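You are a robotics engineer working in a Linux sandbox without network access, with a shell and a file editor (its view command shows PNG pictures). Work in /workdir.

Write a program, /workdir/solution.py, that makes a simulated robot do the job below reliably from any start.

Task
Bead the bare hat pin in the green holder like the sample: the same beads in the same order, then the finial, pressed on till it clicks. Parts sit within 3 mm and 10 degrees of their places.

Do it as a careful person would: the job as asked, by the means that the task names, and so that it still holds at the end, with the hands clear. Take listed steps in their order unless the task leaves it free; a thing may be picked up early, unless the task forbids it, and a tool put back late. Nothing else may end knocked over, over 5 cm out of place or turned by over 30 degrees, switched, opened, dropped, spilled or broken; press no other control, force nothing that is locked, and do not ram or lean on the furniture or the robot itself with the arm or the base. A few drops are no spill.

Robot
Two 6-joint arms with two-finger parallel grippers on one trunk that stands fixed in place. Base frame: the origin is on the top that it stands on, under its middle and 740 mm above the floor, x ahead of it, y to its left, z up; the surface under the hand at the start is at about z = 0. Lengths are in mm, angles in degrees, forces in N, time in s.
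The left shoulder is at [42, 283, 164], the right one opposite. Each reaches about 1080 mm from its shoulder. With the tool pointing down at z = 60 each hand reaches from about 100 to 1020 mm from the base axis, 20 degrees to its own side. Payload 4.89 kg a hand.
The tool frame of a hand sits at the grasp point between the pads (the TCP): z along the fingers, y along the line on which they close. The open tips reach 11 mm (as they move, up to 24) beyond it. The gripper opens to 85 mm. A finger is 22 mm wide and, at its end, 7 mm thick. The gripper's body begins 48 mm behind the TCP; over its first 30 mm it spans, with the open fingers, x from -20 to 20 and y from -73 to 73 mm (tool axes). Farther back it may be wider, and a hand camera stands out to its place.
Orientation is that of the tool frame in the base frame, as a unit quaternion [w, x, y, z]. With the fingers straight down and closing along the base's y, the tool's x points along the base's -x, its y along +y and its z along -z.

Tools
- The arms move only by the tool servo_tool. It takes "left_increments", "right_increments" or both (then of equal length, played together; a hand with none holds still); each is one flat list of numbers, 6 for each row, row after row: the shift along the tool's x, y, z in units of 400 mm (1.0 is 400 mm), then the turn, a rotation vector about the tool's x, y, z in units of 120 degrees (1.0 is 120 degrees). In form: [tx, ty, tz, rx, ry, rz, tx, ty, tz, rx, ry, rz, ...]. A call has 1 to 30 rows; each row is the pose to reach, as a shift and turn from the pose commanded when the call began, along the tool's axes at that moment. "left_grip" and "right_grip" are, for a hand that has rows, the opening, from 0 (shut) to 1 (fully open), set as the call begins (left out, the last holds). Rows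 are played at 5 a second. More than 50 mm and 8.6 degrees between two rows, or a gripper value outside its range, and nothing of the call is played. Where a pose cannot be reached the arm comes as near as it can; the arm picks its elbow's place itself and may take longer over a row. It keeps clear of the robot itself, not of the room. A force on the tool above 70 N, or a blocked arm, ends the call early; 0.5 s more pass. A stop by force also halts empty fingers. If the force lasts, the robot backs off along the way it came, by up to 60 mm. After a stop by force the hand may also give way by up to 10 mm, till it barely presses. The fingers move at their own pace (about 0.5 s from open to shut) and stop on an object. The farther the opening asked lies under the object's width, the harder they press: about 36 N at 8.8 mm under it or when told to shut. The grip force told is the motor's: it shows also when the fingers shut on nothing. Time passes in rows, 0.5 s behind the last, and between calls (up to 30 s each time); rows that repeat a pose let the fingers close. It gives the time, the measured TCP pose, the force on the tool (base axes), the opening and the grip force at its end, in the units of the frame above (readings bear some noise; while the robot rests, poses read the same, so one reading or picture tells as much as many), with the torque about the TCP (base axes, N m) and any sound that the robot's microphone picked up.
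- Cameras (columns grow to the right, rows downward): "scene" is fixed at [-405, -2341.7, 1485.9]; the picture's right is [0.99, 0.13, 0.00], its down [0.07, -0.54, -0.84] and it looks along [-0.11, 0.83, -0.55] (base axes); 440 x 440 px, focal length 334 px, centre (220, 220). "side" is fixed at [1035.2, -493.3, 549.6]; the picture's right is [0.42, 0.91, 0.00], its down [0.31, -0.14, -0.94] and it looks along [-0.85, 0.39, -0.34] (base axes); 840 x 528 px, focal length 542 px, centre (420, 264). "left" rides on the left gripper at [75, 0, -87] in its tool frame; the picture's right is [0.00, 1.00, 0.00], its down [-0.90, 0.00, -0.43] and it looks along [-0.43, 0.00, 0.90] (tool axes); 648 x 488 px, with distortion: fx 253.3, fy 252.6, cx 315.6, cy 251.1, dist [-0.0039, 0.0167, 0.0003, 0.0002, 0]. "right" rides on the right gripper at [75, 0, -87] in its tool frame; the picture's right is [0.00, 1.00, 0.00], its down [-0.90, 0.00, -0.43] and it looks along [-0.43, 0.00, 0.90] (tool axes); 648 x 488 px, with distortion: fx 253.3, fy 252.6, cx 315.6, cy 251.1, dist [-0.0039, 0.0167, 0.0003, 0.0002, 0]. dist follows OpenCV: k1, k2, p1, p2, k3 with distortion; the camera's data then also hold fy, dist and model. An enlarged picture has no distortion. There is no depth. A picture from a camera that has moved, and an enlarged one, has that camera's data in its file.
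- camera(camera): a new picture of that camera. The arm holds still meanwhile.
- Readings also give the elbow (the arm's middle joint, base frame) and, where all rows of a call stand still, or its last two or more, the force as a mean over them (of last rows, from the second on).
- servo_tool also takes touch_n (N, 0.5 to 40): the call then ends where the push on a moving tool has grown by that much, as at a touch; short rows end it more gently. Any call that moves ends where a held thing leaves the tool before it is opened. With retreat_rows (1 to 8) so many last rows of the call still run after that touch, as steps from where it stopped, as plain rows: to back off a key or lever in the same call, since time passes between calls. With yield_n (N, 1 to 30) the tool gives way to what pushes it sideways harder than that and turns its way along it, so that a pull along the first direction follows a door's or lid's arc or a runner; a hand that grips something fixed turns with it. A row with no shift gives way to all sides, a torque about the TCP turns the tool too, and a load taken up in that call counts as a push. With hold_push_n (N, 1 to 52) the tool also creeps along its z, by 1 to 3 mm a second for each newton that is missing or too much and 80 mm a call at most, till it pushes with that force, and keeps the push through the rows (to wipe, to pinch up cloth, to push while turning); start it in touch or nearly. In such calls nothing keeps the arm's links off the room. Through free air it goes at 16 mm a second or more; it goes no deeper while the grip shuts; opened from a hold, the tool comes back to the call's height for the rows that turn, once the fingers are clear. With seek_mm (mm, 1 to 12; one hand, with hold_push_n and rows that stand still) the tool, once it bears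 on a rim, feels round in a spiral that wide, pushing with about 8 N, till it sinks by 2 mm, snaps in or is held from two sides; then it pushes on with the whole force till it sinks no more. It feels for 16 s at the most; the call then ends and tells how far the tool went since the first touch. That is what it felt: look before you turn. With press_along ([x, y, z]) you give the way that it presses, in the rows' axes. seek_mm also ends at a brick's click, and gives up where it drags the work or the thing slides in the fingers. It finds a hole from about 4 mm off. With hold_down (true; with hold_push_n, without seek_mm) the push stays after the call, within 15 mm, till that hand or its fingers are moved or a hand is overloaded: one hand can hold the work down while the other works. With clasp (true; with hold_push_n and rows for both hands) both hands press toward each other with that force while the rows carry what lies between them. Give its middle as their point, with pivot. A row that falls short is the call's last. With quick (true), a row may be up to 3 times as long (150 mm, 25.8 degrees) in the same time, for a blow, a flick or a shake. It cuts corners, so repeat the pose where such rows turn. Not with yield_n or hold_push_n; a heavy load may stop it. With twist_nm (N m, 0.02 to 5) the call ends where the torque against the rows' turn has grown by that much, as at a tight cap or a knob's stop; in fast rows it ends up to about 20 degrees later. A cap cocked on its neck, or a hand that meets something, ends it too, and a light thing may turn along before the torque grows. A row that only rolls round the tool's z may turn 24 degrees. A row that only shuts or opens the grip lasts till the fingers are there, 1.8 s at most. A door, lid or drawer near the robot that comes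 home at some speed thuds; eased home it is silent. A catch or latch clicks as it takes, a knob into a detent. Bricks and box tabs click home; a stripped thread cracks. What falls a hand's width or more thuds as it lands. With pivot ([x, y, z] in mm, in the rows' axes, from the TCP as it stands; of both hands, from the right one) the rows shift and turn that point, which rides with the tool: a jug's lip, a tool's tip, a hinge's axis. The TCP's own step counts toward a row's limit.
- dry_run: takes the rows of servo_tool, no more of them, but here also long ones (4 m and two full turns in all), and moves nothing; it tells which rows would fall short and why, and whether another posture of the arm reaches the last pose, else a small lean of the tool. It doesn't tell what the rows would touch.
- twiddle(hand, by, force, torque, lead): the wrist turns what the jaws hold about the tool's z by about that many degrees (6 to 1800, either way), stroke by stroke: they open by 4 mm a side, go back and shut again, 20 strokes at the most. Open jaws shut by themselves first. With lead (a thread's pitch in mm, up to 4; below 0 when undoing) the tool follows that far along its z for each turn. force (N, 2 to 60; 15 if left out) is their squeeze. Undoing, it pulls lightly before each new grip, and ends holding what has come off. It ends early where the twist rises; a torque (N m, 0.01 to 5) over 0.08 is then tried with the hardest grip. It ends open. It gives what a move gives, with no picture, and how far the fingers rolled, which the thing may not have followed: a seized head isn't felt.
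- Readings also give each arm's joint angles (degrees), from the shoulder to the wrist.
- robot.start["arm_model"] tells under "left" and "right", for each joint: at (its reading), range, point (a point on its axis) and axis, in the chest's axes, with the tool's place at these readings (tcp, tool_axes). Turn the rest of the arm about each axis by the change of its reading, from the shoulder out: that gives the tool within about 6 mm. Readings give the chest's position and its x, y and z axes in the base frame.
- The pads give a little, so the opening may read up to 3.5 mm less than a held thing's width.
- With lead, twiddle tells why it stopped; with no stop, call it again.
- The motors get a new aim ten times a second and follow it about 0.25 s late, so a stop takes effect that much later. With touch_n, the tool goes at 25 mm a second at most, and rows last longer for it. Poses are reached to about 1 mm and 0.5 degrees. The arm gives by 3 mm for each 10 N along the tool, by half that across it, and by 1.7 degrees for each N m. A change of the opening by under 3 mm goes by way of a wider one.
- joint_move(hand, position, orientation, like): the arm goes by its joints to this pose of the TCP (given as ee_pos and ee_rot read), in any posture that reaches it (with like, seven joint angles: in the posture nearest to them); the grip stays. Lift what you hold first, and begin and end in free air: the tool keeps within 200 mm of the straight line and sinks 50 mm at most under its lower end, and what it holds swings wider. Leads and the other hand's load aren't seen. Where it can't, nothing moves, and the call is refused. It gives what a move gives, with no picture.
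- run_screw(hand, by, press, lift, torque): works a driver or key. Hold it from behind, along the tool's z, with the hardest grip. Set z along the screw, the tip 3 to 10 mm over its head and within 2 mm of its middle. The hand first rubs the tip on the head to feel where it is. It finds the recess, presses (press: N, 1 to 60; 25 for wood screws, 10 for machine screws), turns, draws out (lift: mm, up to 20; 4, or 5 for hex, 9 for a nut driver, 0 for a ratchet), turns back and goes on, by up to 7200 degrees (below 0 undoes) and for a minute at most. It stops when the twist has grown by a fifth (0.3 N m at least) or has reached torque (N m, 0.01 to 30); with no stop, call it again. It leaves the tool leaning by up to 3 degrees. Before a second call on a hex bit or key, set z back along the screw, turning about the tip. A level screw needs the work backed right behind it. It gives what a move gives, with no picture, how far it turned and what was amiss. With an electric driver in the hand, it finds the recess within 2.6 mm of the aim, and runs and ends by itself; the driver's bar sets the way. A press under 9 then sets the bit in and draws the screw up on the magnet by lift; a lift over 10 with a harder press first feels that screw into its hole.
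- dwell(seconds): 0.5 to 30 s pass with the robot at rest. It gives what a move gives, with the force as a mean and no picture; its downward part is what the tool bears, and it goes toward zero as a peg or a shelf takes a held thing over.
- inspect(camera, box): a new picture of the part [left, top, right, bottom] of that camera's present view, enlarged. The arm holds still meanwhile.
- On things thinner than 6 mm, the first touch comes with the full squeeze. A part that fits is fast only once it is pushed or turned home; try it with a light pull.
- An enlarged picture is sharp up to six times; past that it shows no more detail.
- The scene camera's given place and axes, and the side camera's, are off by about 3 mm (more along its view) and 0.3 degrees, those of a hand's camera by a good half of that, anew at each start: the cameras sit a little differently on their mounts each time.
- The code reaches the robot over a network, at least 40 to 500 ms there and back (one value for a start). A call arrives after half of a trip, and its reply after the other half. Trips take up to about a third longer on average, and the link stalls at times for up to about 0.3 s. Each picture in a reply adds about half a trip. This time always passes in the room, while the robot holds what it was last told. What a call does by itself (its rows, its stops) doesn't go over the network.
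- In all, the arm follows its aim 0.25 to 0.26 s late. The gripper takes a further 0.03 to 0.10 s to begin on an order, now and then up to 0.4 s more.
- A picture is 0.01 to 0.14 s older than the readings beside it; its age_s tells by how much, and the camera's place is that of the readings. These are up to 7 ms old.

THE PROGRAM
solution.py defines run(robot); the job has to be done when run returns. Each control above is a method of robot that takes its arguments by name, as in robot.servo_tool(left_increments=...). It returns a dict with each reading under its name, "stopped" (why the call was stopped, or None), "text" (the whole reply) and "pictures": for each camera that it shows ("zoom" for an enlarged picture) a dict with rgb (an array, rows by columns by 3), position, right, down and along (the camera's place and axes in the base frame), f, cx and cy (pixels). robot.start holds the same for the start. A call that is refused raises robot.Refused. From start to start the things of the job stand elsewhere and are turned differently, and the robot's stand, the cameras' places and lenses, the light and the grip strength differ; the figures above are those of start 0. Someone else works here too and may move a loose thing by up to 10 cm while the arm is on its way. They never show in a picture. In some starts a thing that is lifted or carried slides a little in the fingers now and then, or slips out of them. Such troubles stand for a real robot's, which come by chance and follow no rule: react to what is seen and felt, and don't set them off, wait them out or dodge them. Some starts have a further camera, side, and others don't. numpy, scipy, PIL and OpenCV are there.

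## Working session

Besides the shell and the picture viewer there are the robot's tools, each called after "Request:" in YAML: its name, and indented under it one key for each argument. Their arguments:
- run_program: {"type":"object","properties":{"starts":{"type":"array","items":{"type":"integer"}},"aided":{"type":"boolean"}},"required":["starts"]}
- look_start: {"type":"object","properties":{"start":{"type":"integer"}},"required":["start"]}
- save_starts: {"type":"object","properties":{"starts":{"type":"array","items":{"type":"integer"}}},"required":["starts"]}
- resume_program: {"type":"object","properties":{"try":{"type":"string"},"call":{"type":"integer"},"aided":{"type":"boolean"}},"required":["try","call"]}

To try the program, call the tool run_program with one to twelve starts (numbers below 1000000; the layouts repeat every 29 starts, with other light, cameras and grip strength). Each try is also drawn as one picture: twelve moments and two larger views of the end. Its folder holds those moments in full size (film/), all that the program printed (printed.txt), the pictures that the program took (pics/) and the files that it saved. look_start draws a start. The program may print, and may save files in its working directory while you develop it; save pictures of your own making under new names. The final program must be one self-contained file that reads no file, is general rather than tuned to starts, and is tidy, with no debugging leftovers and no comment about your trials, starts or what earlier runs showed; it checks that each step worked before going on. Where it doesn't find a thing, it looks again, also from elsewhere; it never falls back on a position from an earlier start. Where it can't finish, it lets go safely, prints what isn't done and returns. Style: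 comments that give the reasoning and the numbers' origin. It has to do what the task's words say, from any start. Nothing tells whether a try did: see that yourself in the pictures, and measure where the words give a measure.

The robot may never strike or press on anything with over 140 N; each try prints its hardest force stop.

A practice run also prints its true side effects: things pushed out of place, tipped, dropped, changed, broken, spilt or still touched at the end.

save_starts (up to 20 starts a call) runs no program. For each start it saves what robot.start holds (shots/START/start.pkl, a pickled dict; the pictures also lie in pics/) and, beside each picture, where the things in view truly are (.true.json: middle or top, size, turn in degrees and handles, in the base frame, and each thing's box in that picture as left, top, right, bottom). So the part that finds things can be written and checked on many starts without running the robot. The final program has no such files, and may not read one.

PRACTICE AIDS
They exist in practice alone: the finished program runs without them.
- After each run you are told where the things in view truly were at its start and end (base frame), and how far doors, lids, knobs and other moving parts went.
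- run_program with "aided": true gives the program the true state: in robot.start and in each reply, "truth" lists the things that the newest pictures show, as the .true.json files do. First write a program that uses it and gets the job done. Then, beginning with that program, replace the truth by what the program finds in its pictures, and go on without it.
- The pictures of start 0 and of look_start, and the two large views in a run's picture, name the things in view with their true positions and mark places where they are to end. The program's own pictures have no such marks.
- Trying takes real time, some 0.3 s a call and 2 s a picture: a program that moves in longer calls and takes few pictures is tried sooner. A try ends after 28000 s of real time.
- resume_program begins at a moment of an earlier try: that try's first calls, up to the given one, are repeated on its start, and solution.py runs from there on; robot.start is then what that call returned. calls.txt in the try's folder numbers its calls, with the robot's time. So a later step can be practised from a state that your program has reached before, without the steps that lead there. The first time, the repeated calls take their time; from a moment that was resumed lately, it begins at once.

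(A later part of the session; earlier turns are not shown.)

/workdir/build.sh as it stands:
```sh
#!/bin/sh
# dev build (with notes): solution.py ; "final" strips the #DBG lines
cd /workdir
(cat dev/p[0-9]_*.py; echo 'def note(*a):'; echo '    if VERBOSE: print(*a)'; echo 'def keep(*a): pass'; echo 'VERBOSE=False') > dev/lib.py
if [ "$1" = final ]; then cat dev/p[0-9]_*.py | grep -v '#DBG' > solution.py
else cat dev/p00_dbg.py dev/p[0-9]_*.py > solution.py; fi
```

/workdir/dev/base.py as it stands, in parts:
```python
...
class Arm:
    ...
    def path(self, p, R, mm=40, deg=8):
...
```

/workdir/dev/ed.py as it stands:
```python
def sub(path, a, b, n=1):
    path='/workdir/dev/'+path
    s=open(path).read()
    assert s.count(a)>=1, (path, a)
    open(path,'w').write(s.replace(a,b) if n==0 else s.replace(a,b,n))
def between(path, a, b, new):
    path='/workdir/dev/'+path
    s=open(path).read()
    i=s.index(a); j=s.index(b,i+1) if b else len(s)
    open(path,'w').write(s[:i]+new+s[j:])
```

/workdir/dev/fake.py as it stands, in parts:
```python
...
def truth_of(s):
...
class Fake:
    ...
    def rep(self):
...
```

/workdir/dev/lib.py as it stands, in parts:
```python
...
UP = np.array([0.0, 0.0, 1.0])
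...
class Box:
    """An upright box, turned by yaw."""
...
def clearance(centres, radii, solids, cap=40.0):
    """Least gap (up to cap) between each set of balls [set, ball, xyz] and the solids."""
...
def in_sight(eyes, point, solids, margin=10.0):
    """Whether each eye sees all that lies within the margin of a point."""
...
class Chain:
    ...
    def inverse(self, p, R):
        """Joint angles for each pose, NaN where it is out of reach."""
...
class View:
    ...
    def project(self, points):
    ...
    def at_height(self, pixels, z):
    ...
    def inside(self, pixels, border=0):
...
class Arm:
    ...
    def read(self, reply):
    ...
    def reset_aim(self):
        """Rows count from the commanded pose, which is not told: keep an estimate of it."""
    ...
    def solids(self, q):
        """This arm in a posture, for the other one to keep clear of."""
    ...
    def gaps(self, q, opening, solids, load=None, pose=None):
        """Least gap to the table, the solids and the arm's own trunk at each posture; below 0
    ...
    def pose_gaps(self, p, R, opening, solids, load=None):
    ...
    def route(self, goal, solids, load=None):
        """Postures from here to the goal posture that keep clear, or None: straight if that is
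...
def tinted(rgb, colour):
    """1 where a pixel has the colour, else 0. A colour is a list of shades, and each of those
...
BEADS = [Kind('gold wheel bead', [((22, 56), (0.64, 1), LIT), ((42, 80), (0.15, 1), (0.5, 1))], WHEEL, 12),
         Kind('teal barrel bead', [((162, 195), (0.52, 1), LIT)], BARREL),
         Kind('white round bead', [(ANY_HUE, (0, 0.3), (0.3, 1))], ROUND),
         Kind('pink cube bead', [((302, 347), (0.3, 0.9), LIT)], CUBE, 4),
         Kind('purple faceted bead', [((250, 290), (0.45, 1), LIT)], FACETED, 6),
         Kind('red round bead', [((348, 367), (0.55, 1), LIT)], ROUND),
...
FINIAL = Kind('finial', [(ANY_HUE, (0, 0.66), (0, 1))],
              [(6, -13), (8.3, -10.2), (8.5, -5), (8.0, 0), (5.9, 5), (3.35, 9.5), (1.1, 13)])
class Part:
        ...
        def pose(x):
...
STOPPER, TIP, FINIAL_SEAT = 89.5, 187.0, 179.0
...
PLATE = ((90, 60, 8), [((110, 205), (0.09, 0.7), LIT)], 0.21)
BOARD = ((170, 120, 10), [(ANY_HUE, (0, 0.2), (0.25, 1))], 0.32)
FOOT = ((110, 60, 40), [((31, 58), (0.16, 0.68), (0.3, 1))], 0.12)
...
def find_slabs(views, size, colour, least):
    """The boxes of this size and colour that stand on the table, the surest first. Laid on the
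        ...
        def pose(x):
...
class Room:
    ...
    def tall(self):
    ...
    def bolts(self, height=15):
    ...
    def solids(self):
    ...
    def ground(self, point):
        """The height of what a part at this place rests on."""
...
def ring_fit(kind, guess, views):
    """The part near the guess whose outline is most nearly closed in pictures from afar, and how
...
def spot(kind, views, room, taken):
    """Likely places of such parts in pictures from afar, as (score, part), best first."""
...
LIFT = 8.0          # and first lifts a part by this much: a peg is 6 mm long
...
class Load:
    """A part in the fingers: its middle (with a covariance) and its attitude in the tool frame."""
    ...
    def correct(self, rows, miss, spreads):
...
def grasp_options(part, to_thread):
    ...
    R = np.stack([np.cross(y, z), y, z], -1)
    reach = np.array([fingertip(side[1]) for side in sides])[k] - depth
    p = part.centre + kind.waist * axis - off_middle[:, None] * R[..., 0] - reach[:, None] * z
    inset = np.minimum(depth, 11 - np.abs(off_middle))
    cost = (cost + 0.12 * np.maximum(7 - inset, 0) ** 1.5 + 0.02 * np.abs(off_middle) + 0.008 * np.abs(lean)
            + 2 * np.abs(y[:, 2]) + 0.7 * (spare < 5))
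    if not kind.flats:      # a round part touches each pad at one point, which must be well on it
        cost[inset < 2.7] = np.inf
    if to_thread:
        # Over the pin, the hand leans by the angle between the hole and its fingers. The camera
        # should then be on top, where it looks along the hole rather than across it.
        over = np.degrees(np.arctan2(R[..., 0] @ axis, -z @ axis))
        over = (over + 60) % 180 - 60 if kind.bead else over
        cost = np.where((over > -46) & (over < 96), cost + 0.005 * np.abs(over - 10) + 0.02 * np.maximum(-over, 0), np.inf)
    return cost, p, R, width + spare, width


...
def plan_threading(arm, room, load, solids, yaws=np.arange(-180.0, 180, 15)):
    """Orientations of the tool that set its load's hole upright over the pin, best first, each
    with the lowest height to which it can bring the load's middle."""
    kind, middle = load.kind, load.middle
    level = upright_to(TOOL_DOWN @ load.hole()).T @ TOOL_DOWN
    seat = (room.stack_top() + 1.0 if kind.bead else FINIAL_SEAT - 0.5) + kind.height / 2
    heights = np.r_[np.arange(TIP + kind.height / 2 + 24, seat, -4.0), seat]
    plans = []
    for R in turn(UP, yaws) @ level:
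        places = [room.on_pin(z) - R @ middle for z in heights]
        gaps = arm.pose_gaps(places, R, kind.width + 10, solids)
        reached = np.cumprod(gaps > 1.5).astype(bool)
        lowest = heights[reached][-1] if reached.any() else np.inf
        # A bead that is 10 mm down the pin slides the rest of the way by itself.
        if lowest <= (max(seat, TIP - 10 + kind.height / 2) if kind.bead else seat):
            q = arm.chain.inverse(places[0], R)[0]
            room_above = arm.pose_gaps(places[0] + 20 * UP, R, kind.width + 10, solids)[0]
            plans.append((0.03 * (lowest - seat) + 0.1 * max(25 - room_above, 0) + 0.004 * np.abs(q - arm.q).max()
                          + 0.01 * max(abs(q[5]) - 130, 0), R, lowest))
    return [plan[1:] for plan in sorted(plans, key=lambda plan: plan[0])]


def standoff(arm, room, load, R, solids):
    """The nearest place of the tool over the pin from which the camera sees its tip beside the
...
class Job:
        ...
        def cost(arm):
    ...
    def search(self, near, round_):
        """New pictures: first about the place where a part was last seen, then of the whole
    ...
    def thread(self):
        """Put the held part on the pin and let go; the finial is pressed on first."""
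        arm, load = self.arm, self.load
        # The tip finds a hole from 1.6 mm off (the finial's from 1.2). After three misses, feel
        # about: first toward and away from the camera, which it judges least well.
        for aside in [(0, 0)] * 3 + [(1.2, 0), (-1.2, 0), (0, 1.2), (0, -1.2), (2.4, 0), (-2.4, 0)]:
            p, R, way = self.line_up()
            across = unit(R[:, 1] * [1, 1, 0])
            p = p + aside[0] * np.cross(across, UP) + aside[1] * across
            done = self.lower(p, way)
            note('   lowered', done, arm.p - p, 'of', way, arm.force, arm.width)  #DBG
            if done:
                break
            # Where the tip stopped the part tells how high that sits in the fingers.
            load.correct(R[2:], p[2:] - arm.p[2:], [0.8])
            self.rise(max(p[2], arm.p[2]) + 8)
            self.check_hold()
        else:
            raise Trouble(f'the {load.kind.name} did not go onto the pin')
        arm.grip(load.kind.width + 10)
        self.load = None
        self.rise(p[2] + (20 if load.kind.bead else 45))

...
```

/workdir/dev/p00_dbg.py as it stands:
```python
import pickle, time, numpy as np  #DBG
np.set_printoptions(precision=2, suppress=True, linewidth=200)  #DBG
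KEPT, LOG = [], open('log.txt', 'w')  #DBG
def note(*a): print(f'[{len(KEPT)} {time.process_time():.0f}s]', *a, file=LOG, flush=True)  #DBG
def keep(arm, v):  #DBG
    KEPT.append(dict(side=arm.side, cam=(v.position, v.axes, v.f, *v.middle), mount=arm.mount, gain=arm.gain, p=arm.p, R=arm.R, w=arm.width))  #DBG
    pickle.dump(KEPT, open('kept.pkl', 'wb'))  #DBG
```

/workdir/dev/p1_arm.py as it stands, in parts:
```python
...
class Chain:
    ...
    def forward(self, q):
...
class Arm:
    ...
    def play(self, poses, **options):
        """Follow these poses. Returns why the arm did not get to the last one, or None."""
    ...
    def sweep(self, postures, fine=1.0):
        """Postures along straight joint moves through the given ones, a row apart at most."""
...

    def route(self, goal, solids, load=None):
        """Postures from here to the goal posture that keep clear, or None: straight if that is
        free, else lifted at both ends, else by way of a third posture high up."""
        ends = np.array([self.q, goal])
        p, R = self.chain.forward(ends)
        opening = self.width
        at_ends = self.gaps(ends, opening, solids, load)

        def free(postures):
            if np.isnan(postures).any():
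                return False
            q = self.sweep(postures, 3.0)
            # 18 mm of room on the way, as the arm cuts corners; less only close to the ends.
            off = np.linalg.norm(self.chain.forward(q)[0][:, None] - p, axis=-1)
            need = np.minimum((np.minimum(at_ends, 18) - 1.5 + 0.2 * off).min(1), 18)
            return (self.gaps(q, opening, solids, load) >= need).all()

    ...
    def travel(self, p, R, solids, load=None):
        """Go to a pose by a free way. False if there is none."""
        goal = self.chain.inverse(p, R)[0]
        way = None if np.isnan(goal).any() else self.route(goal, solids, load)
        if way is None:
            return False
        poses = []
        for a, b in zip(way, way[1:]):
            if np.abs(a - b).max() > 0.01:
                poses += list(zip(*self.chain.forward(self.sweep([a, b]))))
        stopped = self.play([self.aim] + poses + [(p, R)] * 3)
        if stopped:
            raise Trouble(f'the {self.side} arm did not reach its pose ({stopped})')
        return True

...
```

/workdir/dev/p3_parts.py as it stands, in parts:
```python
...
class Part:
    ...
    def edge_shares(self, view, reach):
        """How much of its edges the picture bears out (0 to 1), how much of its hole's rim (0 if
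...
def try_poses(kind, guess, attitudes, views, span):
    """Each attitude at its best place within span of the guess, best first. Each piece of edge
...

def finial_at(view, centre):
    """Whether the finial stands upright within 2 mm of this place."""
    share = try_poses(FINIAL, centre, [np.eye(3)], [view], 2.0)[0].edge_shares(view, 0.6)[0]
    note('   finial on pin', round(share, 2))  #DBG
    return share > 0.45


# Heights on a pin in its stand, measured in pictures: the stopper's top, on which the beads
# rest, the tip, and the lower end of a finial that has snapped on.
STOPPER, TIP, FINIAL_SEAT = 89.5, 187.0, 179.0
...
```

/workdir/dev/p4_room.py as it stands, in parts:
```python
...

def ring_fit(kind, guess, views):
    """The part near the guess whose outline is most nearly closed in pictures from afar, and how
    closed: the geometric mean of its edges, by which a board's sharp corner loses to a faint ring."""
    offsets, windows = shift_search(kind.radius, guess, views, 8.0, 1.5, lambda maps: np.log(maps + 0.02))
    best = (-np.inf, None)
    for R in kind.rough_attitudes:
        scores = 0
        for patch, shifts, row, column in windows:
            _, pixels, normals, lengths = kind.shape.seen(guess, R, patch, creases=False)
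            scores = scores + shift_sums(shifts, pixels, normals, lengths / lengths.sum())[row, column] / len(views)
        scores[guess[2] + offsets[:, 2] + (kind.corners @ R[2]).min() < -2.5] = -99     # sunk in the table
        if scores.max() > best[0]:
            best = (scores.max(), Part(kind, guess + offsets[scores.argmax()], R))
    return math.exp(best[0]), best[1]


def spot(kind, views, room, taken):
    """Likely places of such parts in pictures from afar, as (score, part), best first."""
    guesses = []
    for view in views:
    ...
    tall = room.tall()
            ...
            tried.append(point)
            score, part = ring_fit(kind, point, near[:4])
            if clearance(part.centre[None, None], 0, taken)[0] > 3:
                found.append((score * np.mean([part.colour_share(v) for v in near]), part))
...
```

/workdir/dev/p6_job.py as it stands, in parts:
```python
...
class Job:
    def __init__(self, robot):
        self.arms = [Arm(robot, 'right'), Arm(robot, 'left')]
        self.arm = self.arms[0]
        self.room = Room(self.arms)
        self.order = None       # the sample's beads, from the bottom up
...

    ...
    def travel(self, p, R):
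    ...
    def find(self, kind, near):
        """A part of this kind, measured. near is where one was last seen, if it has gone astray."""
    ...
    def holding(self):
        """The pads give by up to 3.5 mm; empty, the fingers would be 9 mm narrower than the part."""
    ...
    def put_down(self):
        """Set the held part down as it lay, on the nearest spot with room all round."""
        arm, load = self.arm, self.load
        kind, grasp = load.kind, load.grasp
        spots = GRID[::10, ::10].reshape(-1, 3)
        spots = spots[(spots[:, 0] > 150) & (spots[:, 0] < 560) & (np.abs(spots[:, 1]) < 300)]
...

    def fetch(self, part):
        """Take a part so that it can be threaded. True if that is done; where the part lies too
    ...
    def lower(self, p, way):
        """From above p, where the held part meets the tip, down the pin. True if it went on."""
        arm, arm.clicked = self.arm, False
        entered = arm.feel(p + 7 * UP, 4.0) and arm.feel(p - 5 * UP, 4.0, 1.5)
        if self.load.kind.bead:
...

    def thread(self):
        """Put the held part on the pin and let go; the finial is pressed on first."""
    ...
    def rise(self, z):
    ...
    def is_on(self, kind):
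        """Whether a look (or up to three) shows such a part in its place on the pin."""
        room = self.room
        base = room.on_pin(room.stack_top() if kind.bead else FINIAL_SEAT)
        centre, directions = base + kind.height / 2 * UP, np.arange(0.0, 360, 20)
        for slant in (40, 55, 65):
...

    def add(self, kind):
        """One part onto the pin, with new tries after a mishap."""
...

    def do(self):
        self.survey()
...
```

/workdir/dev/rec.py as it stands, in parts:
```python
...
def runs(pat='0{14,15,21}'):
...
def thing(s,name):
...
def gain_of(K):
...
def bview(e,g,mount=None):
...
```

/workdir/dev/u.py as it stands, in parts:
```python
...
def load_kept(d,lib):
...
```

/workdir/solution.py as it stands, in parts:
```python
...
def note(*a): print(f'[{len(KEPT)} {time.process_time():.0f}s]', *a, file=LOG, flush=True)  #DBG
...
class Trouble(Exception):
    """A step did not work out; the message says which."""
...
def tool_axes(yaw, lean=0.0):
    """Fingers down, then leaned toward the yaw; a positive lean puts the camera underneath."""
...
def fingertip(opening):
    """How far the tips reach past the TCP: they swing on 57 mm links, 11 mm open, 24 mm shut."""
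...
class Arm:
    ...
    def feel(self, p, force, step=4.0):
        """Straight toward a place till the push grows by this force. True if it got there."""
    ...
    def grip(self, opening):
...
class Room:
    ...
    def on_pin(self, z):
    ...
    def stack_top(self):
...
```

View /tmp/m.png

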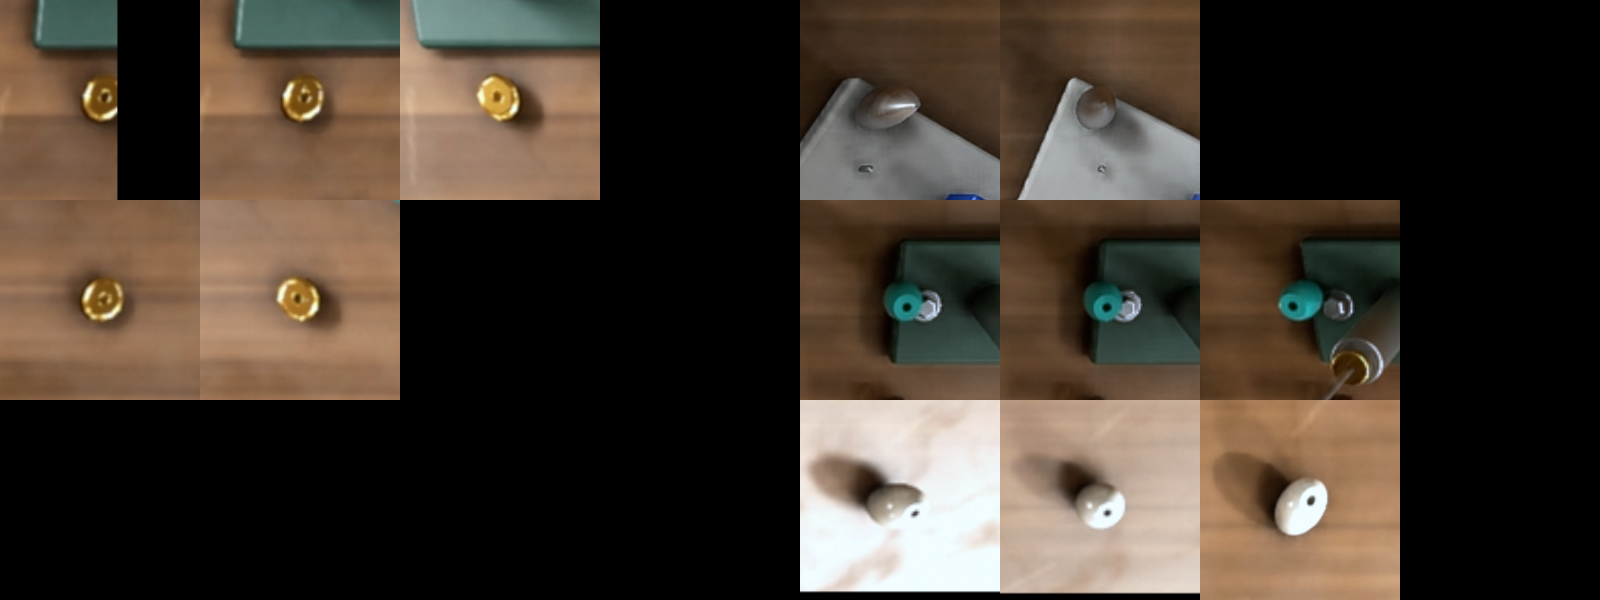

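```bash
cd /workdir/dev; cat > /tmp/t.py <<'E'
import sys; sys.path.insert(0,'/workdir/dev')
from rec import *
from lib import *
s=67;K=load_kept('/workdir/runs/021_start67',lib); g=gain_of(K)
V=[bview(e,g) for e in K[:8]]
job=Job(Fake(s%29)); room=job.room
room.plate=find_slabs(V,*PLATE)[0]; room.boards=find_slabs(V,*BOARD)
T=thing(s,'sample hat pin'); room.foot=Box(np.r_[T[0]['centre'][:2],20],T[0]['yaw'],FOOT[0])
room.tip=np.r_[room.plate.centre[:2],TIP]
print(room.plate.centre,room.plate.yaw,[b.xy for b in room.bolts()],thing(s,'bare hat pin'))
kind=BEADS[1]
print(spot(kind,V,room,[]))
for view in V:
    chance = view.blobs * cv2.GaussianBlur(tinted(view.rgb, kind.colour), (0, 0), 4) ** 2
    for row, column in np.argwhere((chance == cv2.dilate(chance, np.ones((13, 13)))) & (chance > 0.005)):
        p=view.at_height((column,row),19.); print(chance[row,column],p,room.ground(p),view.at_height((column,row),9.),in_sight([v.position for v in V],p,room.tall()))
E
python3 /tmp/t.py
```

```text
[300.7  -59.58   4.  ] 89.99055482205733 [array([300.7 , -91.58]), array([300.71, -27.58])] [{'name': 'bare hat pin', 'centre': [300.0, -60.0, 100.0], 'size': [14.0, 14.0, 175.0], 'yaw': -90.0, 'tilt': 0, 'foot_top_z': [12.0, 187.0]}]
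[]
0.27137724 [ 294.15 -102.74   19.  ] 8.0 [ 297.25 -100.65    9.  ] [ True  True  True  True  True  True  True  True]
0.26459986 [ 294.78 -103.11   19.  ] 8.0 [ 297.89 -101.04    9.  ] [ True  True  True  True  True  True  True  True]
0.2787039 [ 294.38 -101.65   19.  ] 8.0 [ 297.49 -105.73    9.  ] [ True  True  True  True  True  True  True  True]
0.095655754 [ 399.62 -302.68   19.  ] 0.0 [ 398.47 -311.54    9.  ] [ True  True  True  True  True  True False False]
```

```bash
cd /workdir/dev; cat >> /tmp/t.py <<'E'
point=np.array([294.38,-101.65,19])
near=[v for v in V if v.inside(v.project(point),16)]
sc,p=ring_fit(kind,point,near[:4]); print(sc,p.centre,p.R[:,2],len(near))
E
python3 /tmp/t.py | tail -1
```

```text
0.7520340692756271 [294.31 -99.45  24.6 ] [-0.43  0.56  0.71] 3
```

```bash
cd /workdir/dev; python3 - <<'E'
from ed import *
sub('p4_room.py','def ring_fit(kind, guess, views):','def ring_fit(kind, guess, views, taken):')
sub('p4_room.py',"""    best = (-np.inf, None)
    for R in kind.rough_attitudes:
        scores = 0
""","""    best, barred = (-np.inf, None), -99.0 * (clearance((guess + offsets)[:, None], 0, taken) <= 3)
    for R in kind.rough_attitudes:
        scores = barred
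""")
sub('p4_room.py',"""            score, part = ring_fit(kind, point, near[:4])
""","""            # A bead's colour vouches for it even right beside something; the finial has none.
            score, part = ring_fit(kind, point, near[:4], taken if kind.bead else [])
""")
E
../build.sh; (OMP_NUM_THREADS=1 python3 ev_spot.py 0 67 61 60 78 73 76 > /tmp/a & OMP_NUM_THREADS=1 python3 ev_spot.py 1  67 61 60 78 73 76 > /tmp/b; wait); sort /tmp/a /tmp/b; grep -v 'play \|on pin\|  tip\|spot' ../runs/021_start66/log.txt | grep -A45 'measure finial 1' | head -70
```

```text
21 60 L2 | go 0.74* 0.71* 0.31 | te 0.94* | wh 1.00* | pi 0.72* | pu 0.82* | fi 0.61* 0.23 0.18  unnoted [] 10 10
21 61 L3 | go 0.70* 0.67 0.63* | te 0.80* | wh 0.50* 0.23 0.21 | pi 0.88* | pu 0.53* | fi 0.50* 0.28 0.26  unnoted [] 7 10
21 67 L9 | go 0.64* 0.63 0.34 | te 0.70* | wh 0.55* | pi 0.64* | pu 0.64* | fi 0.44 0.44 0.32  unnoted [] 8 11
21 73 L15 | go 0.70* 0.65* 0.32 | te 0.90* | wh 0.98* 0.29 | pi 0.58* | pu 0.44* | fi 0.44* 0.38 0.25  unnoted [] 9 11
21 76 L18 | go 0.73 0.49* 0.38 | te 0.83* | wh 0.97* | pi 0.94* | pu 0.86 | fi 0.48* 0.25 0.20  unnoted [] 5 10
21 78 L20 | go 0.55 0.28 0.23 | te 0.79* | wh 0.99* 0.36 | pi 0.84* | pu 0.86 | fi 0.69 0.38* 0.23  unnoted [] 7 10
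[50 69s]    measure finial 1 [233.4  290.17  14.72] 88 [0.66 0.   1.  ]
[51 70s]    measure finial 2 [236.14 295.71   7.44] 91 [0.8 0.  1. ]
[51 70s] grasp right finial 0.76 z [ 0. -0. -1.] y [ 1.   -0.03  0.  ] at [ 5.   -0.   18.55] 27.0
[52 71s]    confirm [ 0.05 -0.63  0.  ] [0.79 0.  ] 1.0
[52 71s]    gripped 16.9 [-0.33  0.72 -0.08] [-0.5  0.   0.4]
[53 72s]    in hand [0.8  0.16 0.05] free [ 1.29  0.2  -0.67] tilt 1.3 edges 0.76 tip [-0.08 -0.58  0.  ] 0.89 lowest 191.5
[53 72s]    lowered False [ 0.28 -0.11 -6.85] of 8.5 [-0.2  0.1  5.9] 16.9
[54 72s]    in hand [-0.17  0.02 -0.04] free [ 0.03  0.03 -0.33] tilt 1.2 edges 0.89 tip [-0.24 -0.56  0.  ] 0.91 lowest 191.5
[54 72s]    lowered False [-0.05 -0.23 -5.68] of 8.5 [ 0.1 -0.9  5.2] 16.9
[55 73s]    in hand [-0.08  0.03  0.08] free [-0.86  0.04  1.25] tilt 2.7 edges 0.85 tip [-0.3  -0.61  0.  ] 0.89 lowest 191.5
[55 73s]    lowered False [ 0.87 -0.16  1.87] of 8.5 [-0.8 -0.3  1.1] 16.9
[56 74s]    in hand [ 0.16 -0.    0.07] free [-0.28 -0.01  0.75] tilt 0.7 edges 0.89 tip [-0.41 -0.25  0.  ] 0.92 lowest 191.5
[56 74s]    lowered False [-0.04 -0.38 -4.91] of 8.5 [-0.1  0.7  4.8] 16.9
[57 75s]    in hand [-0.26 -0.    0.03] free [-0.8  -0.01  0.85] tilt 4.2 edges 0.82 tip [-0.43 -0.61  0.  ] 0.9 lowest 191.5
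[58 76s]    in hand [-0.06  0.02  0.07] free [-0.52  0.03  0.76] tilt 0.3 edges 0.82 tip [-0.6  -0.61  0.  ] 0.92 lowest 191.5
[58 76s]    lowered False [ 0.58 -0.17  1.8 ] of 8.5 [-0.5  0.8  1.6] 16.3
[59 76s]    in hand [0.48 0.01 0.19] free [-0.65  0.01  1.92] tilt 9.1 edges 0.86 tip [-0.46 -0.2   0.  ] 0.96 lowest 191.5
[60 77s]    in hand [-0.11 -0.    0.15] free [-1.04 -0.    1.55] tilt 0.2 edges 0.84 tip [-0.44 -0.61  0.  ] 0.95 lowest 191.5
[60 77s]    lowered False [-0.13 -0.78  1.84] of 8.5 [0.3 0.1 1.5] 16.3
[61 78s]    in hand [ 0.07 -0.01  0.11] free [-0.48 -0.01  0.95] tilt 1.5 edges 0.86 tip [-0.11 -0.83  0.  ] 0.95 lowest 191.5
[61 78s]    lowered False [ 0.28 -0.64  1.58] of 8.5 [-0.9  0.3  1.8] 16.3
[62 79s]    in hand [0.03 0.01 0.03] free [-0.15  0.02  0.3 ] tilt 0.3 edges 0.89 tip [-0.27 -0.37  0.  ] 0.95 lowest 191.5
[62 79s]    lowered False [ 0.15 -0.47 -4.7 ] of 8.5 [0.  0.2 4.2] 16.3
[63 79s]    in hand [-0.1  -0.01  0.11] free [-0.92 -0.02  1.35] tilt 0.5 edges 0.85 tip [-0.63 -0.27  0.  ] 0.97 lowest 191.5
[63 79s]    lowered False [-0.05  0.04  1.96] of 8.5 [-0.4 -0.1  0.3] 16.3
[63 79s] TROUBLE the finial did not go onto the pin
[63 79s]    put down [160.     0.     8.15] [ 0.49 -0.27  1.72]
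[64 80s]    measure finial 1 [159.19  -1.06   9.39] 105 [0.87 0.   1.  ]
[65 81s]    measure finial 2 [158.49  -2.4    7.2 ] 104 [0.83 0.   1.  ]
[73 86s] calibrated [ 0.67  1.33 -0.28 -0.13  0.16 -0.19 -0.21  0.55 -0.17] [0.27 0.09 0.1  0.22 0.24 0.17 0.23 0.14]
[74 86s]    measure finial 1 [158.75  -1.25   7.84] 105 [0.82 0.   1.  ]
[75 87s]    measure finial 2 [158.36  -1.69   6.91] 104 [0.78 0.   1.  ]
[75 89s] grasp left finial 0.99 z [-0.19 -0.17 -0.97] y [ 0.67 -0.75  0.  ] at [10.5  -0.   18.43] 27.0
[76 89s]    confirm [-0.13  0.02  0.  ] [0.84 0.  ] 1.0
[76 89s]    gripped 16.3 [ 0.27 -0.25  0.56] [-0.1  0.1  0.8]
[77 90s]    in hand [-0.26  0.1  -0.05] free [ 0.28  0.14 -0.96] tilt 0.8 edges 0.88 tip [-0.56 -0.03  0.  ] 0.92 lowest 191.5
[77 90s]    lowered False [-0.3   0.23 -1.15] of 8.5 [-0.1 -0.6  2.5] 16.3
[78 90s]    in hand [-0.01  0.03 -0.04] free [ 0.41  0.05 -0.74] tilt 0.2 edges 0.89 tip [-0.24  0.02  0.  ] 0.93 lowest 191.5
[78 90s]    lowered False [ 0.5   0.59 -0.99] of 8.5 [1.2 0.  0.1] 16.3
[79 91s]    in hand [-0.    0.01 -0.03] free [ 0.28  0.02 -0.5 ] tilt 0.2 edges 0.88 tip [-0.6  0.1  0. ] 0.92 lowest 191.5
[79 91s]    lowered False [ 0.89  0.25 -0.61] of 8.5 [-0.9 -0.4  1.1] 16.3
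[80 92s]    in hand [ 0.01  0.01 -0.02] free [ 0.18  0.01 -0.32] tilt 0.2 edges 0.89 tip [-0.59  0.03  0.  ] 0.93 lowest 191.5
[80 92s]    lowered False [ 0.   -0.38 -0.7 ] of 8.5 [ 0.5 -0.6  0.9] 16.3
[81 93s]    in hand [-0.01 -0.01 -0.01] free [ 0.06 -0.01 -0.13] tilt 0.3 edges 0.89 tip [-0.38  0.16  0.  ] 0.93 lowest 191.5
[81 93s]    lowered False [ 0.37 -0.24 -0.47] of 8.5 [ 0.2 -0.8  1.3] 16.3
[82 94s]    in hand [-0.01 -0.   -0.  ] free [-0.01 -0.01 -0.01] tilt 0.3 edges 0.9 tip [-0.23  0.08  0.  ] 0.92 lowest 191.5
[82 94s]    lowered False [ 0.64 -0.14 -0.32] of 8.5 [-0.2  0.1  0.7] 16.3
[83 95s]    in hand [-0.01  0.    0.01] free [-0.06  0.    0.09] tilt 0.0 edges 0.89 tip [-0.22  0.34  0.  ] 0.92 lowest 191.5
[83 95s]    lowered False [ 0.23  0.1  -0.01] of 8.5 [0.2 0.2 0.9] 16.3
[84 95s]    in hand [-0.  0.  0.] free [-0.02  0.    0.03] tilt 0.2 edges 0.89 tip [0.01 0.21 0.  ] 0.92 lowest 191.5
[84 95s]    lowered False [0.02 0.76 1.2 ] of 8.5 [-0.3  0.3  0.8] 16.3
[85 96s]    in hand [0.05 0.   0.01] free [0.   0.   0.09] tilt 2.0 edges 0.86 tip [-0.3   0.08  0.  ] 0.92 lowest 191.5
[85 96s]    lowered False [0.24 0.44 0.61] of 8.5 [-0.2 -0.2  2.5] 16.3
[85 96s] TROUBLE the finial did not go onto the pin
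[85 97s]    put down [340.     0.     7.99] [ 0.15 -0.03 -0.92]
[86 98s]    measure finial 1 [340.41  -0.07   7.84] 105 [0.83 0.   1.  ]
[87 99s]    measure finial 2 [340.2   -0.55   7.03] 104 [0.83 0.   1.  ]
[87 99s] grasp left finial 0.96 z [-0.19 -0.17 -0.97] y [ 0.68 -0.74  0.  ] at [10.5  -0.   18.43] 27.0
[88 99s]    confirm [-0.15  0.02  0.  ] [0.83 0.  ] 1.0
[88 99s]    gripped 16.3 [ 0.22 -0.24  0.15] [-0.2  0.6 -0.6]
[89 100s]    in hand [ 0.12  0.13 -0.  ] free [ 0.32  0.16 -0.35] tilt 0.4 edges 0.8 tip [ 0.63 -0.23  0.  ] 0.94 lowest 191.5
[89 100s]    lowered False [ 0.01  0.28 -0.65] of 8.5 [-0.7  0.2  1.4] 16.3
[90 101s]    in hand [-0.02  0.03 -0.01] free [ 0.13  0.04 -0.26] tilt 0.2 edges 0.79 tip [ 0.18 -0.09  0.  ] 0.94 lowest 191.5
[90 101s]    lowered False [ 0.25 -0.15 -0.66] of 8.5 [ 0.7 -0.8  1. ] 16.3
[91 102s]    in hand [-0.01  0.02 -0.01] free [ 0.07  0.02 -0.15] tilt 0.2 edges 0.81 tip [ 0.26 -0.07  0.  ] 0.94 lowest 191.5
[91 102s]    lowered False [-0.27  0.29 -0.67] of 8.5 [-0.3 -0.2  1.6] 16.3
[92 103s]    in hand [-0.02  0.01  0.  ] free [-0.04  0.02  0.05] tilt 0.2 edges 0.79 tip [ 0.21 -0.11  0.  ] 0.94 lowest 191.5
[92 103s]    lowered False [-0.13  0.5  -0.26] of 8.5 [0.4 0.6 1.7] 16.3
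[93 103s]    in hand [ 0. -0. -0.] free [ 0.02 -0.   -0.04] tilt 0.3 edges 0.8 tip [0.44 0.11 0.  ] 0.94 lowest 191.5
[93 103s]    lowered False [-0.1   0.43 -0.32] of 8.5 [ 0.4 -0.2  0.4] 16.3
```

```bash
cd /workdir/dev; python3 - <<'E'
from ed import *
sub('p5_grasp.py',"""    if to_thread:
        # Over the pin,""","""    if to_thread and not kind.bead:     # a pad's corner beyond its foot would meet the top bead
        corner = kind.waist - off_middle * (R[..., 0] @ axis) - 11 * np.abs(R[..., 0] @ axis) + depth * (z @ axis)
        cost[corner < 1 - kind.height / 2] = np.inf
    if to_thread:
        # Over the pin,""")
sub('p5_grasp.py',"""        gaps = arm.pose_gaps(places, R, kind.width + 10, solids)
        reached = np.cumprod(gaps > 1.5).astype(bool)
""","""        shut, opened = (arm.pose_gaps(places, R, kind.width + spare, solids) for spare in (0, 10))
        reached = np.cumprod((shut > 0.3) & (opened > 1.5)).astype(bool)
""")
sub('p6_job.py',"""            # Where the tip stopped the part tells how high that sits in the fingers.
            load.correct(R[2:], p[2:] - arm.p[2:], [0.8])
""","""            if p[2] - arm.p[2] < 3.5:       # where the tip stopped it tells how high it sits in the fingers
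                load.correct(R[2:], p[2:] - arm.p[2:], [0.8])
""")
E
../build.sh; grep -B4 -A1 'cannot be brought' ../runs/021_start69/log.txt | grep -v play; grep -B8 'cannot be brought' ../runs/021_start69/log.txt | grep grasp; grep 'slab\|card\|calibrated' ../runs/021_start69/log.txt
cat > /tmp/t.py <<'E'
import sys; sys.path.insert(0,'/workdir/dev')
from rec import *
from lib import *
KN={k.name:k for k in BEADS+[FINIAL]}
def setup(r,s,i,nstack):
    K=load_kept('/workdir/runs/'+r,lib); g=gain_of(K)
    V=[bview(e,g,K[20]['mount']) for e in K[:8]]
    F=Fake(s%29); job=Job(F); room=job.room
    room.plate=find_slabs(V,*PLATE)[0]; room.boards=find_slabs(V,*BOARD)
    T=thing(s,'sample hat pin'); room.foot=Box(np.r_[T[0]['centre'][:2],20],T[0]['yaw'],FOOT[0])
    room.tip=np.r_[room.plate.centre[:2],TIP]
    room.stack=[BEADS[k] for k in (0,1,2,3,4,0)][:nstack]
    L=open('/workdir/runs/'+r+'/log.txt').read()
    m=re.search(r'\[%d \d+s\] grasp (\w+) (.*?) [\d.]+ z \[(.*?)\] y \[(.*?)\] at \[(.*?)\]'%(i-1),L)
    kind=KN[m[2]]; z,y,at=(np.array(m[k].split(),float) for k in (3,4,5))
    e=K[i-1]; side=e['side']
    F.pose[side]=(e['p']+LIFT*UP,e['R']); F.w[side]=kind.width
    job.arm=arm=job.arms[side=='left']; arm.read(F.rep()); arm.reset_aim()
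    job.load=load=Load(kind,at,e['R'].T,None)
    return job
for a in (('021_start75',75,43,3),):
    job=setup(*a); arm,room,load=job.arm,job.room,job.load
    sol=job.solids(); ball=np.r_[load.middle,load.kind.radius]
    print('here',arm.p,arm.gaps(arm.q,arm.width,sol,ball))
    for R,lowest in plan_threading(arm,room,load,sol)[:6]:
        p=standoff(arm,room,load,R,sol)
        print(lowest,p,p is not None and arm.route(arm.chain.inverse(p,R)[0],sol,ball) is not None)
    for dz in range(0,300,20):
        print(dz,[ (type(s).__name__,round(float(arm.pose_gaps(arm.p+dz*UP,arm.R,arm.width,[s],ball)[0]))) for s in sol if arm.pose_gaps(arm.p+dz*UP,arm.R,arm.width,[s],ball)[0]<22][:4])
E
python3 /tmp/t.py
```

```text
[32 50s]    gripped 20.0 [-0.75  0.21 -0.22] [ 0.5 -0.1  0.2]
[32 56s] TROUBLE the white round bead cannot be brought over the pin as it is held
--
[45 74s]    gripped 19.2 [ 0.1   0.26 -0.36] [0.5 0.8 0.6]
[45 80s] TROUBLE the purple faceted bead cannot be brought over the pin as it is held
[31 50s] grasp right white round bead 0.12 z [ 0.  0. -1.] y [-0.71 -0.71  0.  ] at [ 0.    0.   16.38] 30.1
[44 74s] grasp right purple faceted bead 0.32 z [ 0.  0. -1.] y [-0.51 -0.86  0.  ] at [ 0.    0.   18.42] 29.1
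[8 6s]    slab (90, 60, 8) [ 302.8  -108.45    4.  ] 90 0.47
[8 11s]    slab (110, 60, 40) [ 515.71 -112.27   20.  ] 110 0.45
[9 12s]    card [ 515.71 -112.27   20.  ] [(np.float64(0.34), 110), (np.float64(0.83), 290)]
[9 15s]    slab (170, 120, 10) [291.81  91.61   5.  ] 90 0.76
[9 16s]    slab (170, 120, 10) [ 394.69 -281.25    5.  ] 84 0.67
[17 19s] calibrated [-0.85 -1.    0.23  0.03 -0.04  0.01 -1.87 -1.85 -0.11] [0.06 0.11 0.14 0.02 0.05 0.27 0.15]
here [274.11 -70.95  80.13] [17.56]
146.5 [359.23 -60.83 228.52] False
146.5 [358.96 -62.89 228.52] False
146.5 [358.97 -58.77 228.52] False
146.5 [358.15 -64.81 228.52] False
146.5 [358.18 -56.84 228.52] False
146.5 [356.88 -66.46 228.52] False
0 [('Drum', 18)]
20 [('Drum', 18)]
40 []
60 []
80 []
100 []
120 []
140 []
160 []
180 []
200 []
220 []
240 []
260 []
280 []
```

```bash
cd /workdir/dev; cat >> /tmp/t.py <<'E'
R,lowest=plan_threading(arm,room,load,sol)[0]; p=standoff(arm,room,load,R,sol)
goal=arm.chain.inverse(p,R)[0]; print(arm.q,goal,arm.gaps(goal,arm.width,sol,ball))
for dz in range(0,200,10):
    print(dz,arm.pose_gaps(p+dz*UP,R,arm.width,sol,ball),end='')
print()
for dz in range(0,330,10):
    print(dz,arm.pose_gaps(arm.p+dz*UP,arm.R,arm.width,sol,ball),end='')
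E
python3 /tmp/t.py | tail -4
```

```text
280 []
[ 39.36  -0.07 133.   133.06  89.99  35.9 ] [ 33.53  -3.57 111.06 107.61  89.99  33.53] [11.62]
0 [11.62]10 [21.38]20 [31.24]30 [40.]40 [40.]50 [40.]60 [40.]70 [40.]80 [40.]90 [40.]100 [40.]110 [40.]120 [40.]130 [40.]140 [40.]150 [40.]160 [40.]170 [40.]180 [40.]190 [40.]
0 [17.56]10 [17.56]20 [18.5]30 [21.95]40 [27.4]50 [34.2]60 [40.]70 [40.]80 [40.]90 [40.]100 [40.]110 [40.]120 [40.]130 [40.]140 [40.]150 [40.]160 [40.]170 [40.]180 [40.]190 [40.]200 [40.]210 [40.]220 [40.]230 [40.]240 [40.]250 [40.]260 [40.]270 [40.]280 [40.]290 [40.]300 [40.]310 [40.]320 [40.]
```

```bash
cd /workdir/dev; python3 - <<'E'
from ed import *
sub('p1_arm.py','''    def route(self, goal, solids, load=None):
        """Postures from here to the goal posture that keep clear, or None: straight if that is
        free, else lifted at both ends, else by way of a third posture high up."""''','''    def route(self, goal, solids, load, margin):
        """Postures from here to the goal posture that keep clear by the margin, or None: straight
        if that is free, else lifted at both ends, else by way of a third posture high up."""''')
sub('p1_arm.py','''            # 18 mm of room on the way, as the arm cuts corners; less only close to the ends.
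            off = np.linalg.norm(self.chain.forward(q)[0][:, None] - p, axis=-1)
            need = np.minimum((np.minimum(at_ends, 18) - 1.5 + 0.2 * off).min(1), 18)
''','''            # An end may lie closer to something; the margin then builds up over 90 mm from there.
            off = np.linalg.norm(self.chain.forward(q)[0][:, None] - p, axis=-1)
            need = np.minimum((np.minimum(at_ends, margin) - 1.5 + margin * off / 90).min(1), margin)
''')
between('p1_arm.py','        way = None if np.isnan(goal).any()','        stopped = self.play([self.aim] + poses','''        # The arm lags by 0.25 s and so cuts corners, by up to 18 mm. Where room is short, go slowly.
        for slow in (1, 3):
            way = None if np.isnan(goal).any() else self.route(goal, solids, load, 18.0 / slow)
            if way is not None:
                break
        else:
            return False
        poses = []
        for a, b in zip(way, way[1:]):
            if np.abs(a - b).max() > 0.01:
                poses += list(zip(*self.chain.forward(self.sweep([a, b], slow))))
''')
E
../build.sh; sed -i 's/,sol,ball) is not None)/,sol,ball,6.) is not None)/' /tmp/t.py; python3 /tmp/t.py | head -7; for s in 60 61 63 66 67 69 70 71 73 75 76 78; do echo == $s; grep 'TROUBLE\|lowered False' ../runs/021_start$s/log.txt | head -5 | cut -c1-130; done
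```

```text
here [274.11 -70.95  80.13] [17.56]
146.5 [359.23 -60.83 228.52] True
146.5 [358.96 -62.89 228.52] True
146.5 [358.97 -58.77 228.52] True
146.5 [358.15 -64.81 228.52] True
146.5 [358.18 -56.84 228.52] True
146.5 [356.88 -66.46 228.52] True
== 60
== 61
[44 59s] TROUBLE the purple faceted bead is stuck on its board
[47 63s] TROUBLE the purple faceted bead is stuck on its board
[50 67s] TROUBLE the purple faceted bead is stuck on its board
== 63
== 66
[53 72s]    lowered False [ 0.28 -0.11 -6.85] of 8.5 [-0.2  0.1  5.9] 16.9
[54 72s]    lowered False [-0.05 -0.23 -5.68] of 8.5 [ 0.1 -0.9  5.2] 16.9
[55 73s]    lowered False [ 0.87 -0.16  1.87] of 8.5 [-0.8 -0.3  1.1] 16.9
[56 74s]    lowered False [-0.04 -0.38 -4.91] of 8.5 [-0.1  0.7  4.8] 16.9
[58 76s]    lowered False [ 0.58 -0.17  1.8 ] of 8.5 [-0.5  0.8  1.6] 16.3
== 67
== 69
[32 56s] TROUBLE the white round bead cannot be brought over the pin as it is held
[45 80s] TROUBLE the purple faceted bead cannot be brought over the pin as it is held
== 70
== 71
[28 42s]    lowered False [ 0.57 -0.22 -0.4 ] of 72.0 [-0.3  0.4 -0.2] 16.3
== 73
== 75
[43 66s] TROUBLE the pink cube bead cannot be brought over the pin as it is held
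== 76
== 78
```

```bash
cd /workdir/dev; cat > ev_moved.py <<'E'
from rec import *
for n,s,d,K in runs():
    if len(sys.argv)>1 and n<int(sys.argv[1]): continue
    L=open(d+'/log.txt').read()
    T=truth_of(s%29)
    o=[]
    last=None
    for line in L.splitlines():
        m=re.search(r'measure (.*?) (\d) \[(.*?)\] (\d+) \[(.*?)\]',line)
        if m:
            last=(m[1],np.array(m[3].split(),float))
            sc=np.array(m[5].split(),float)
            if sc[0]<0.46 or sc[2]<0.33: o.append(f'rej {m[1][:4]} {last[1].round()} {sc}')
        m=re.search(r'confirm \[(.*?)\]',line)
        if m and np.abs(np.array(m[1].split(),float)).max()>1.0: o.append('shift '+m[1])
        m=re.search(r'in hand \[(.*?)\]',line)
        if m and np.abs(np.array(m[1].split(),float)).max()>2.5: o.append('slid '+last[0][:4]+' '+m[1])
    print(n,s,len(K),'; '.join(o)[:400])
E
python3 ev_moved.py
```

```text
14 0 113 rej gold [ 282. -359.   22.] [0.42 0.28 0.93]; rej gold [ 282. -360.   21.] [0.39 0.29 0.93]; rej gold [ 283. -359.   21.] [0.34 0.8  0.92]; slid pink -0.24  0.12  3.2 ; rej gold [ 283. -360.   24.] [0.35 0.95 0.5 ]; rej gold [ 284. -360.   17.] [0.43 0.27 0.96]; rej gold [ 283. -360.   17.] [0.42 0.12 0.98]; rej gold [ 283. -359.   16.] [0.42 0.81 0.94]; rej gold [ 283. -358.   15.] [0.39 0.38 0.
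14 1 67 rej gold [ 211. -261.   25.] [0.38 0.94 0.93]; rej gold [ 212. -259.   20.] [0.42 0.23 0.65]; rej gold [ 211. -261.   16.] [0.38 0.19 0.65]; rej gold [ 212. -261.   21.] [0.36 0.29 0.62]; rej gold [285. -84.   7.] [0.2  0.   0.04]; rej gold [  96. -124.    7.] [0.45 0.2  0.  ]; rej gold [ 196. -170.    9.] [0.34 0.   0.15]; slid fini  3.13 -0.1  -3.31
14 4 88 rej gold [ 308. -261.   19.] [0.41 0.41 0.87]; rej gold [ 310. -260.   17.] [0.39 0.39 0.88]; rej gold [ 309. -261.   22.] [0.3  0.49 0.9 ]; rej gold [ 310. -260.   19.] [0.39 0.54 0.87]; rej gold [ 308. -260.   17.] [0.38 0.13 0.89]; rej gold [  52. -331.    7.] [0.31 0.   0.  ]; rej gold [ 311. -260.   22.] [0.41 0.21 0.89]; rej gold [ 310. -260.   19.] [0.38 0.16 0.9 ]; rej fini [ 370. -282.   
15 31 95 rej gold [ 284. -228.   20.] [0.38 0.32 0.8 ]
15 32 127 slid purp 0.58 0.46 3.13
15 35 55 
15 36 90 rej gold [ 354. -229.   20.] [0.44 0.39 0.74]; rej gold [ 354. -228.   18.] [0.39 0.32 0.84]; rej gold [ 427. -165.   11.] [0.68 0.66 0.3 ]; rej gold [ 428. -165.   10.] [0.74 0.65 0.31]; rej fini [ 433. -160.   11.] [0.28 0.   1.  ]; rej fini [259.  21.  13.] [0.04 0.   1.  ]
15 39 64 rej gold [ 258. -311.   24.] [0.33 0.95 0.69]
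15 44 19 
15 47 22 
15 50 64 
15 51 54 
15 53 56 
15 57 57 
21 60 56 
21 61 68 rej fini [315.  32.  10.] [0.43 0.   0.48]; rej fini [315.  32.  10.] [0.33 0.   0.53]
21 63 55 
21 66 146 
21 67 79 
21 69 61 
21 70 55 
21 71 58 
21 73 55 
21 75 59 slid teal -0.68  0.02 -3.52
21 76 56 
21 78 91 rej gold [ 207. -262.   10.] [0.03 0.   0.  ]; rej gold [ 310. -260.   21.] [0.39 0.12 0.96]; rej gold [ 309. -259.   17.] [0.34 0.39 0.97]; rej gold [ 323. -128.    9.] [0.37 0.   0.87]; rej gold [ 28. 327.  15.] [0.1  0.   0.67]; rej gold [187. 172.   8.] [0.2 0.  0. ]; rej gold [ 129. -371.    8.] [0.35 0.   0.72]; rej gold [ 321. -125.   10.] [0.31 0.   0.59]; rej fini [ 414. -421.   12.] [0.0
```

```bash
cd /workdir/dev; grep -B4 'lowered True.* of 8.5' ../runs/021_start60/log.txt ../runs/021_start63/log.txt ../runs/021_start70/log.txt | cut -c1-220; grep -h 'finial on pin' ../runs/021_*/log.txt | awk '{print $NF}' | tr '\n' ' '
```

```text
../runs/021_start60/log.txt-[54 76s]    in hand [0.19 0.04 0.78] free [ 0.82  0.04 -0.03] tilt 2.0 edges 0.79 tip [ 0.42 -0.36  0.  ] 0.93 lowest 191.5
../runs/021_start60/log.txt-[54 76s]       play right 4 miss [1.16 0.66 0.09] [-0.19  0.13  0.24] force [-0.3  0.4 -0.5]   
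../runs/021_start60/log.txt-[54 76s]       play right 11 miss [ 0.26  0.36 -0.31] [-0.19  0.13  0.23] force [ 0.   0.6 -0.9]   
../runs/021_start60/log.txt-[54 76s]       play right 11 miss [0.16 0.76 3.89] [-0.18  0.29  0.14] force [-1.6  0.5  1.3] stopped in row 10 (right hand): the force on the tool changed by as much as was asked; the command
../runs/021_start60/log.txt:[54 76s]    lowered True [ 0.16  0.76 -9.61] of 8.5 [-1.6  0.5  1.3] 17.0
--
../runs/021_start63/log.txt-[53 69s]    in hand [ 0.08 -0.01  0.17] free [ 0.69 -0.01 -0.65] tilt 1.4 edges 0.79 tip [-0.31 -0.16  0.  ] 0.96 lowest 191.5
../runs/021_start63/log.txt-[53 69s]       play right 5 miss [-0.24  0.44 -0.09] [-0.   -0.01 -0.  ] force [-0.5  0.   0.1]   
../runs/021_start63/log.txt-[53 69s]       play right 10 miss [ 0.96  0.74 -0.29] [-0.   -0.01  0.  ] force [-0.6  0.4  0.2]   
../runs/021_start63/log.txt-[53 69s]       play right 11 miss [0.36 0.54 4.81] [-0.   -0.01  0.  ] force [-0.9 -0.5  0.2] stopped in row 10 (right hand): the force on the tool changed by as much as was asked; the command
../runs/021_start63/log.txt:[53 69s]    lowered True [ 0.36  0.54 -8.69] of 8.5 [-0.9 -0.5  0.2] 17.1
--
../runs/021_start70/log.txt-[53 71s]    in hand [-0.31 -0.13 -1.66] free [-0.69 -0.17 -1.21] tilt 1.1 edges 0.83 tip [-0.67 -0.3   0.  ] 0.9 lowest 191.5
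../runs/021_start70/log.txt-[53 71s]       play right 5 miss [-0.06 -0.01  0.86] [ 0.01  0.11 -0.05] force [-0.3 -0.6 -0.2]   
../runs/021_start70/log.txt-[53 71s]       play right 11 miss [-0.26 -0.21 -0.04] [-0.06  0.02 -0.04] force [-0.1  0.6 -0.5]   
../runs/021_start70/log.txt-[53 71s]       play right 11 miss [0.34 0.49 5.76] [ 0.08 -0.38 -0.04] force [ 1.1 -0.3  0.5] stopped in row 9 (right hand): the force on the tool changed by as much as was asked; the commande
../runs/021_start70/log.txt:[53 71s]    lowered True [ 0.34  0.49 -7.74] of 8.5 [ 1.1 -0.3  0.5] 16.8
0.83 0.89 0.91 0.8 0.93 0.95 0.86 0.76 0.92 0.87 0.84 
```

```bash
cd /workdir/dev; python3 - <<'E'
from ed import *
between('p3_parts.py','def finial_at(view, centre):','# Heights on a pin','''def finial_at(view, centre):
    """Whether the finial stands upright within 4 mm of this place: it then shows 0.8 of its edges."""
    share = try_poses(FINIAL, centre, [np.eye(3)], [view], 4.0)[0].edge_shares(view, 0.6)[0]
    note('   finial on pin', round(share, 2))  #DBG
    return share > 0.58


''')
between('p6_job.py','    def add(self, kind):','    def do(self):','''    def press_home(self):
        """Press a finial that sits loose on the pin with the flat end of one shut finger."""
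        arm, point = self.arm, self.room.on_pin(FINIAL_SEAT + FINIAL.height)
        arm.grip(0)
        for R in tool_axes(np.arange(0.0, 360, 45)):
            p = point + fingertip(0) * UP + 3.5 * R[:, 1]
            if arm.pose_gaps(p + 8 * UP, R, 0, self.solids())[0] > 3 and self.travel(p + 25 * UP, R):
                arm.feel(p - 5 * UP, 15.0, 1.5)
                self.rise(p[2] + 40)
                break
        if not arm.clicked:
            raise Trouble('the finial sits on the pin, but no click was heard')

    def add(self, kind):
        """One part onto the pin, with new tries after a mishap."""
        near, trouble = None, 'it kept getting away'
        for _ in range(10):
            at_pin = False
            try:
                part = self.find(kind, near)
                near = part.centre
                if self.fetch(part):
                    near, at_pin = (part.centre + self.room.tip) / 2, True
                    self.thread()
            except Missing:
                raise
            except Trouble as error:
                trouble = error
                note('TROUBLE', error)  #DBG
            if self.holding():
                self.put_down()
            elif at_pin and self.is_on(kind):
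                self.load = None
                self.room.stack.append(kind)
                if kind is FINIAL and not self.arm.clicked:
                    self.press_home()
                return
            self.load = None
        raise Trouble(f'the {kind.name} is not on the pin after ten tries ({trouble})')

''')
sub('p6_job.py',"""        base = room.on_pin(room.stack_top() if kind.bead else FINIAL_SEAT)
""","""        base = room.on_pin(room.stack_top() if kind.bead else FINIAL_SEAT + 1.5)     # or loose, a little higher
""")
sub('p6_job.py',"""        arm, load = self.arm, self.load
        # The tip finds""","""        arm, load = self.arm, self.load
        arm.clicked = False
        # The tip finds""")
sub('p6_job.py',"arm, arm.clicked = self.arm, False\n","arm = self.arm\n")
E
../build.sh; python3 -c "import ast;ast.parse(open('/workdir/solution.py').read())"; python3 -m pyflakes ../solution.py 2>&1 | head
```

```text
python3.13: No module named pyflakes
```

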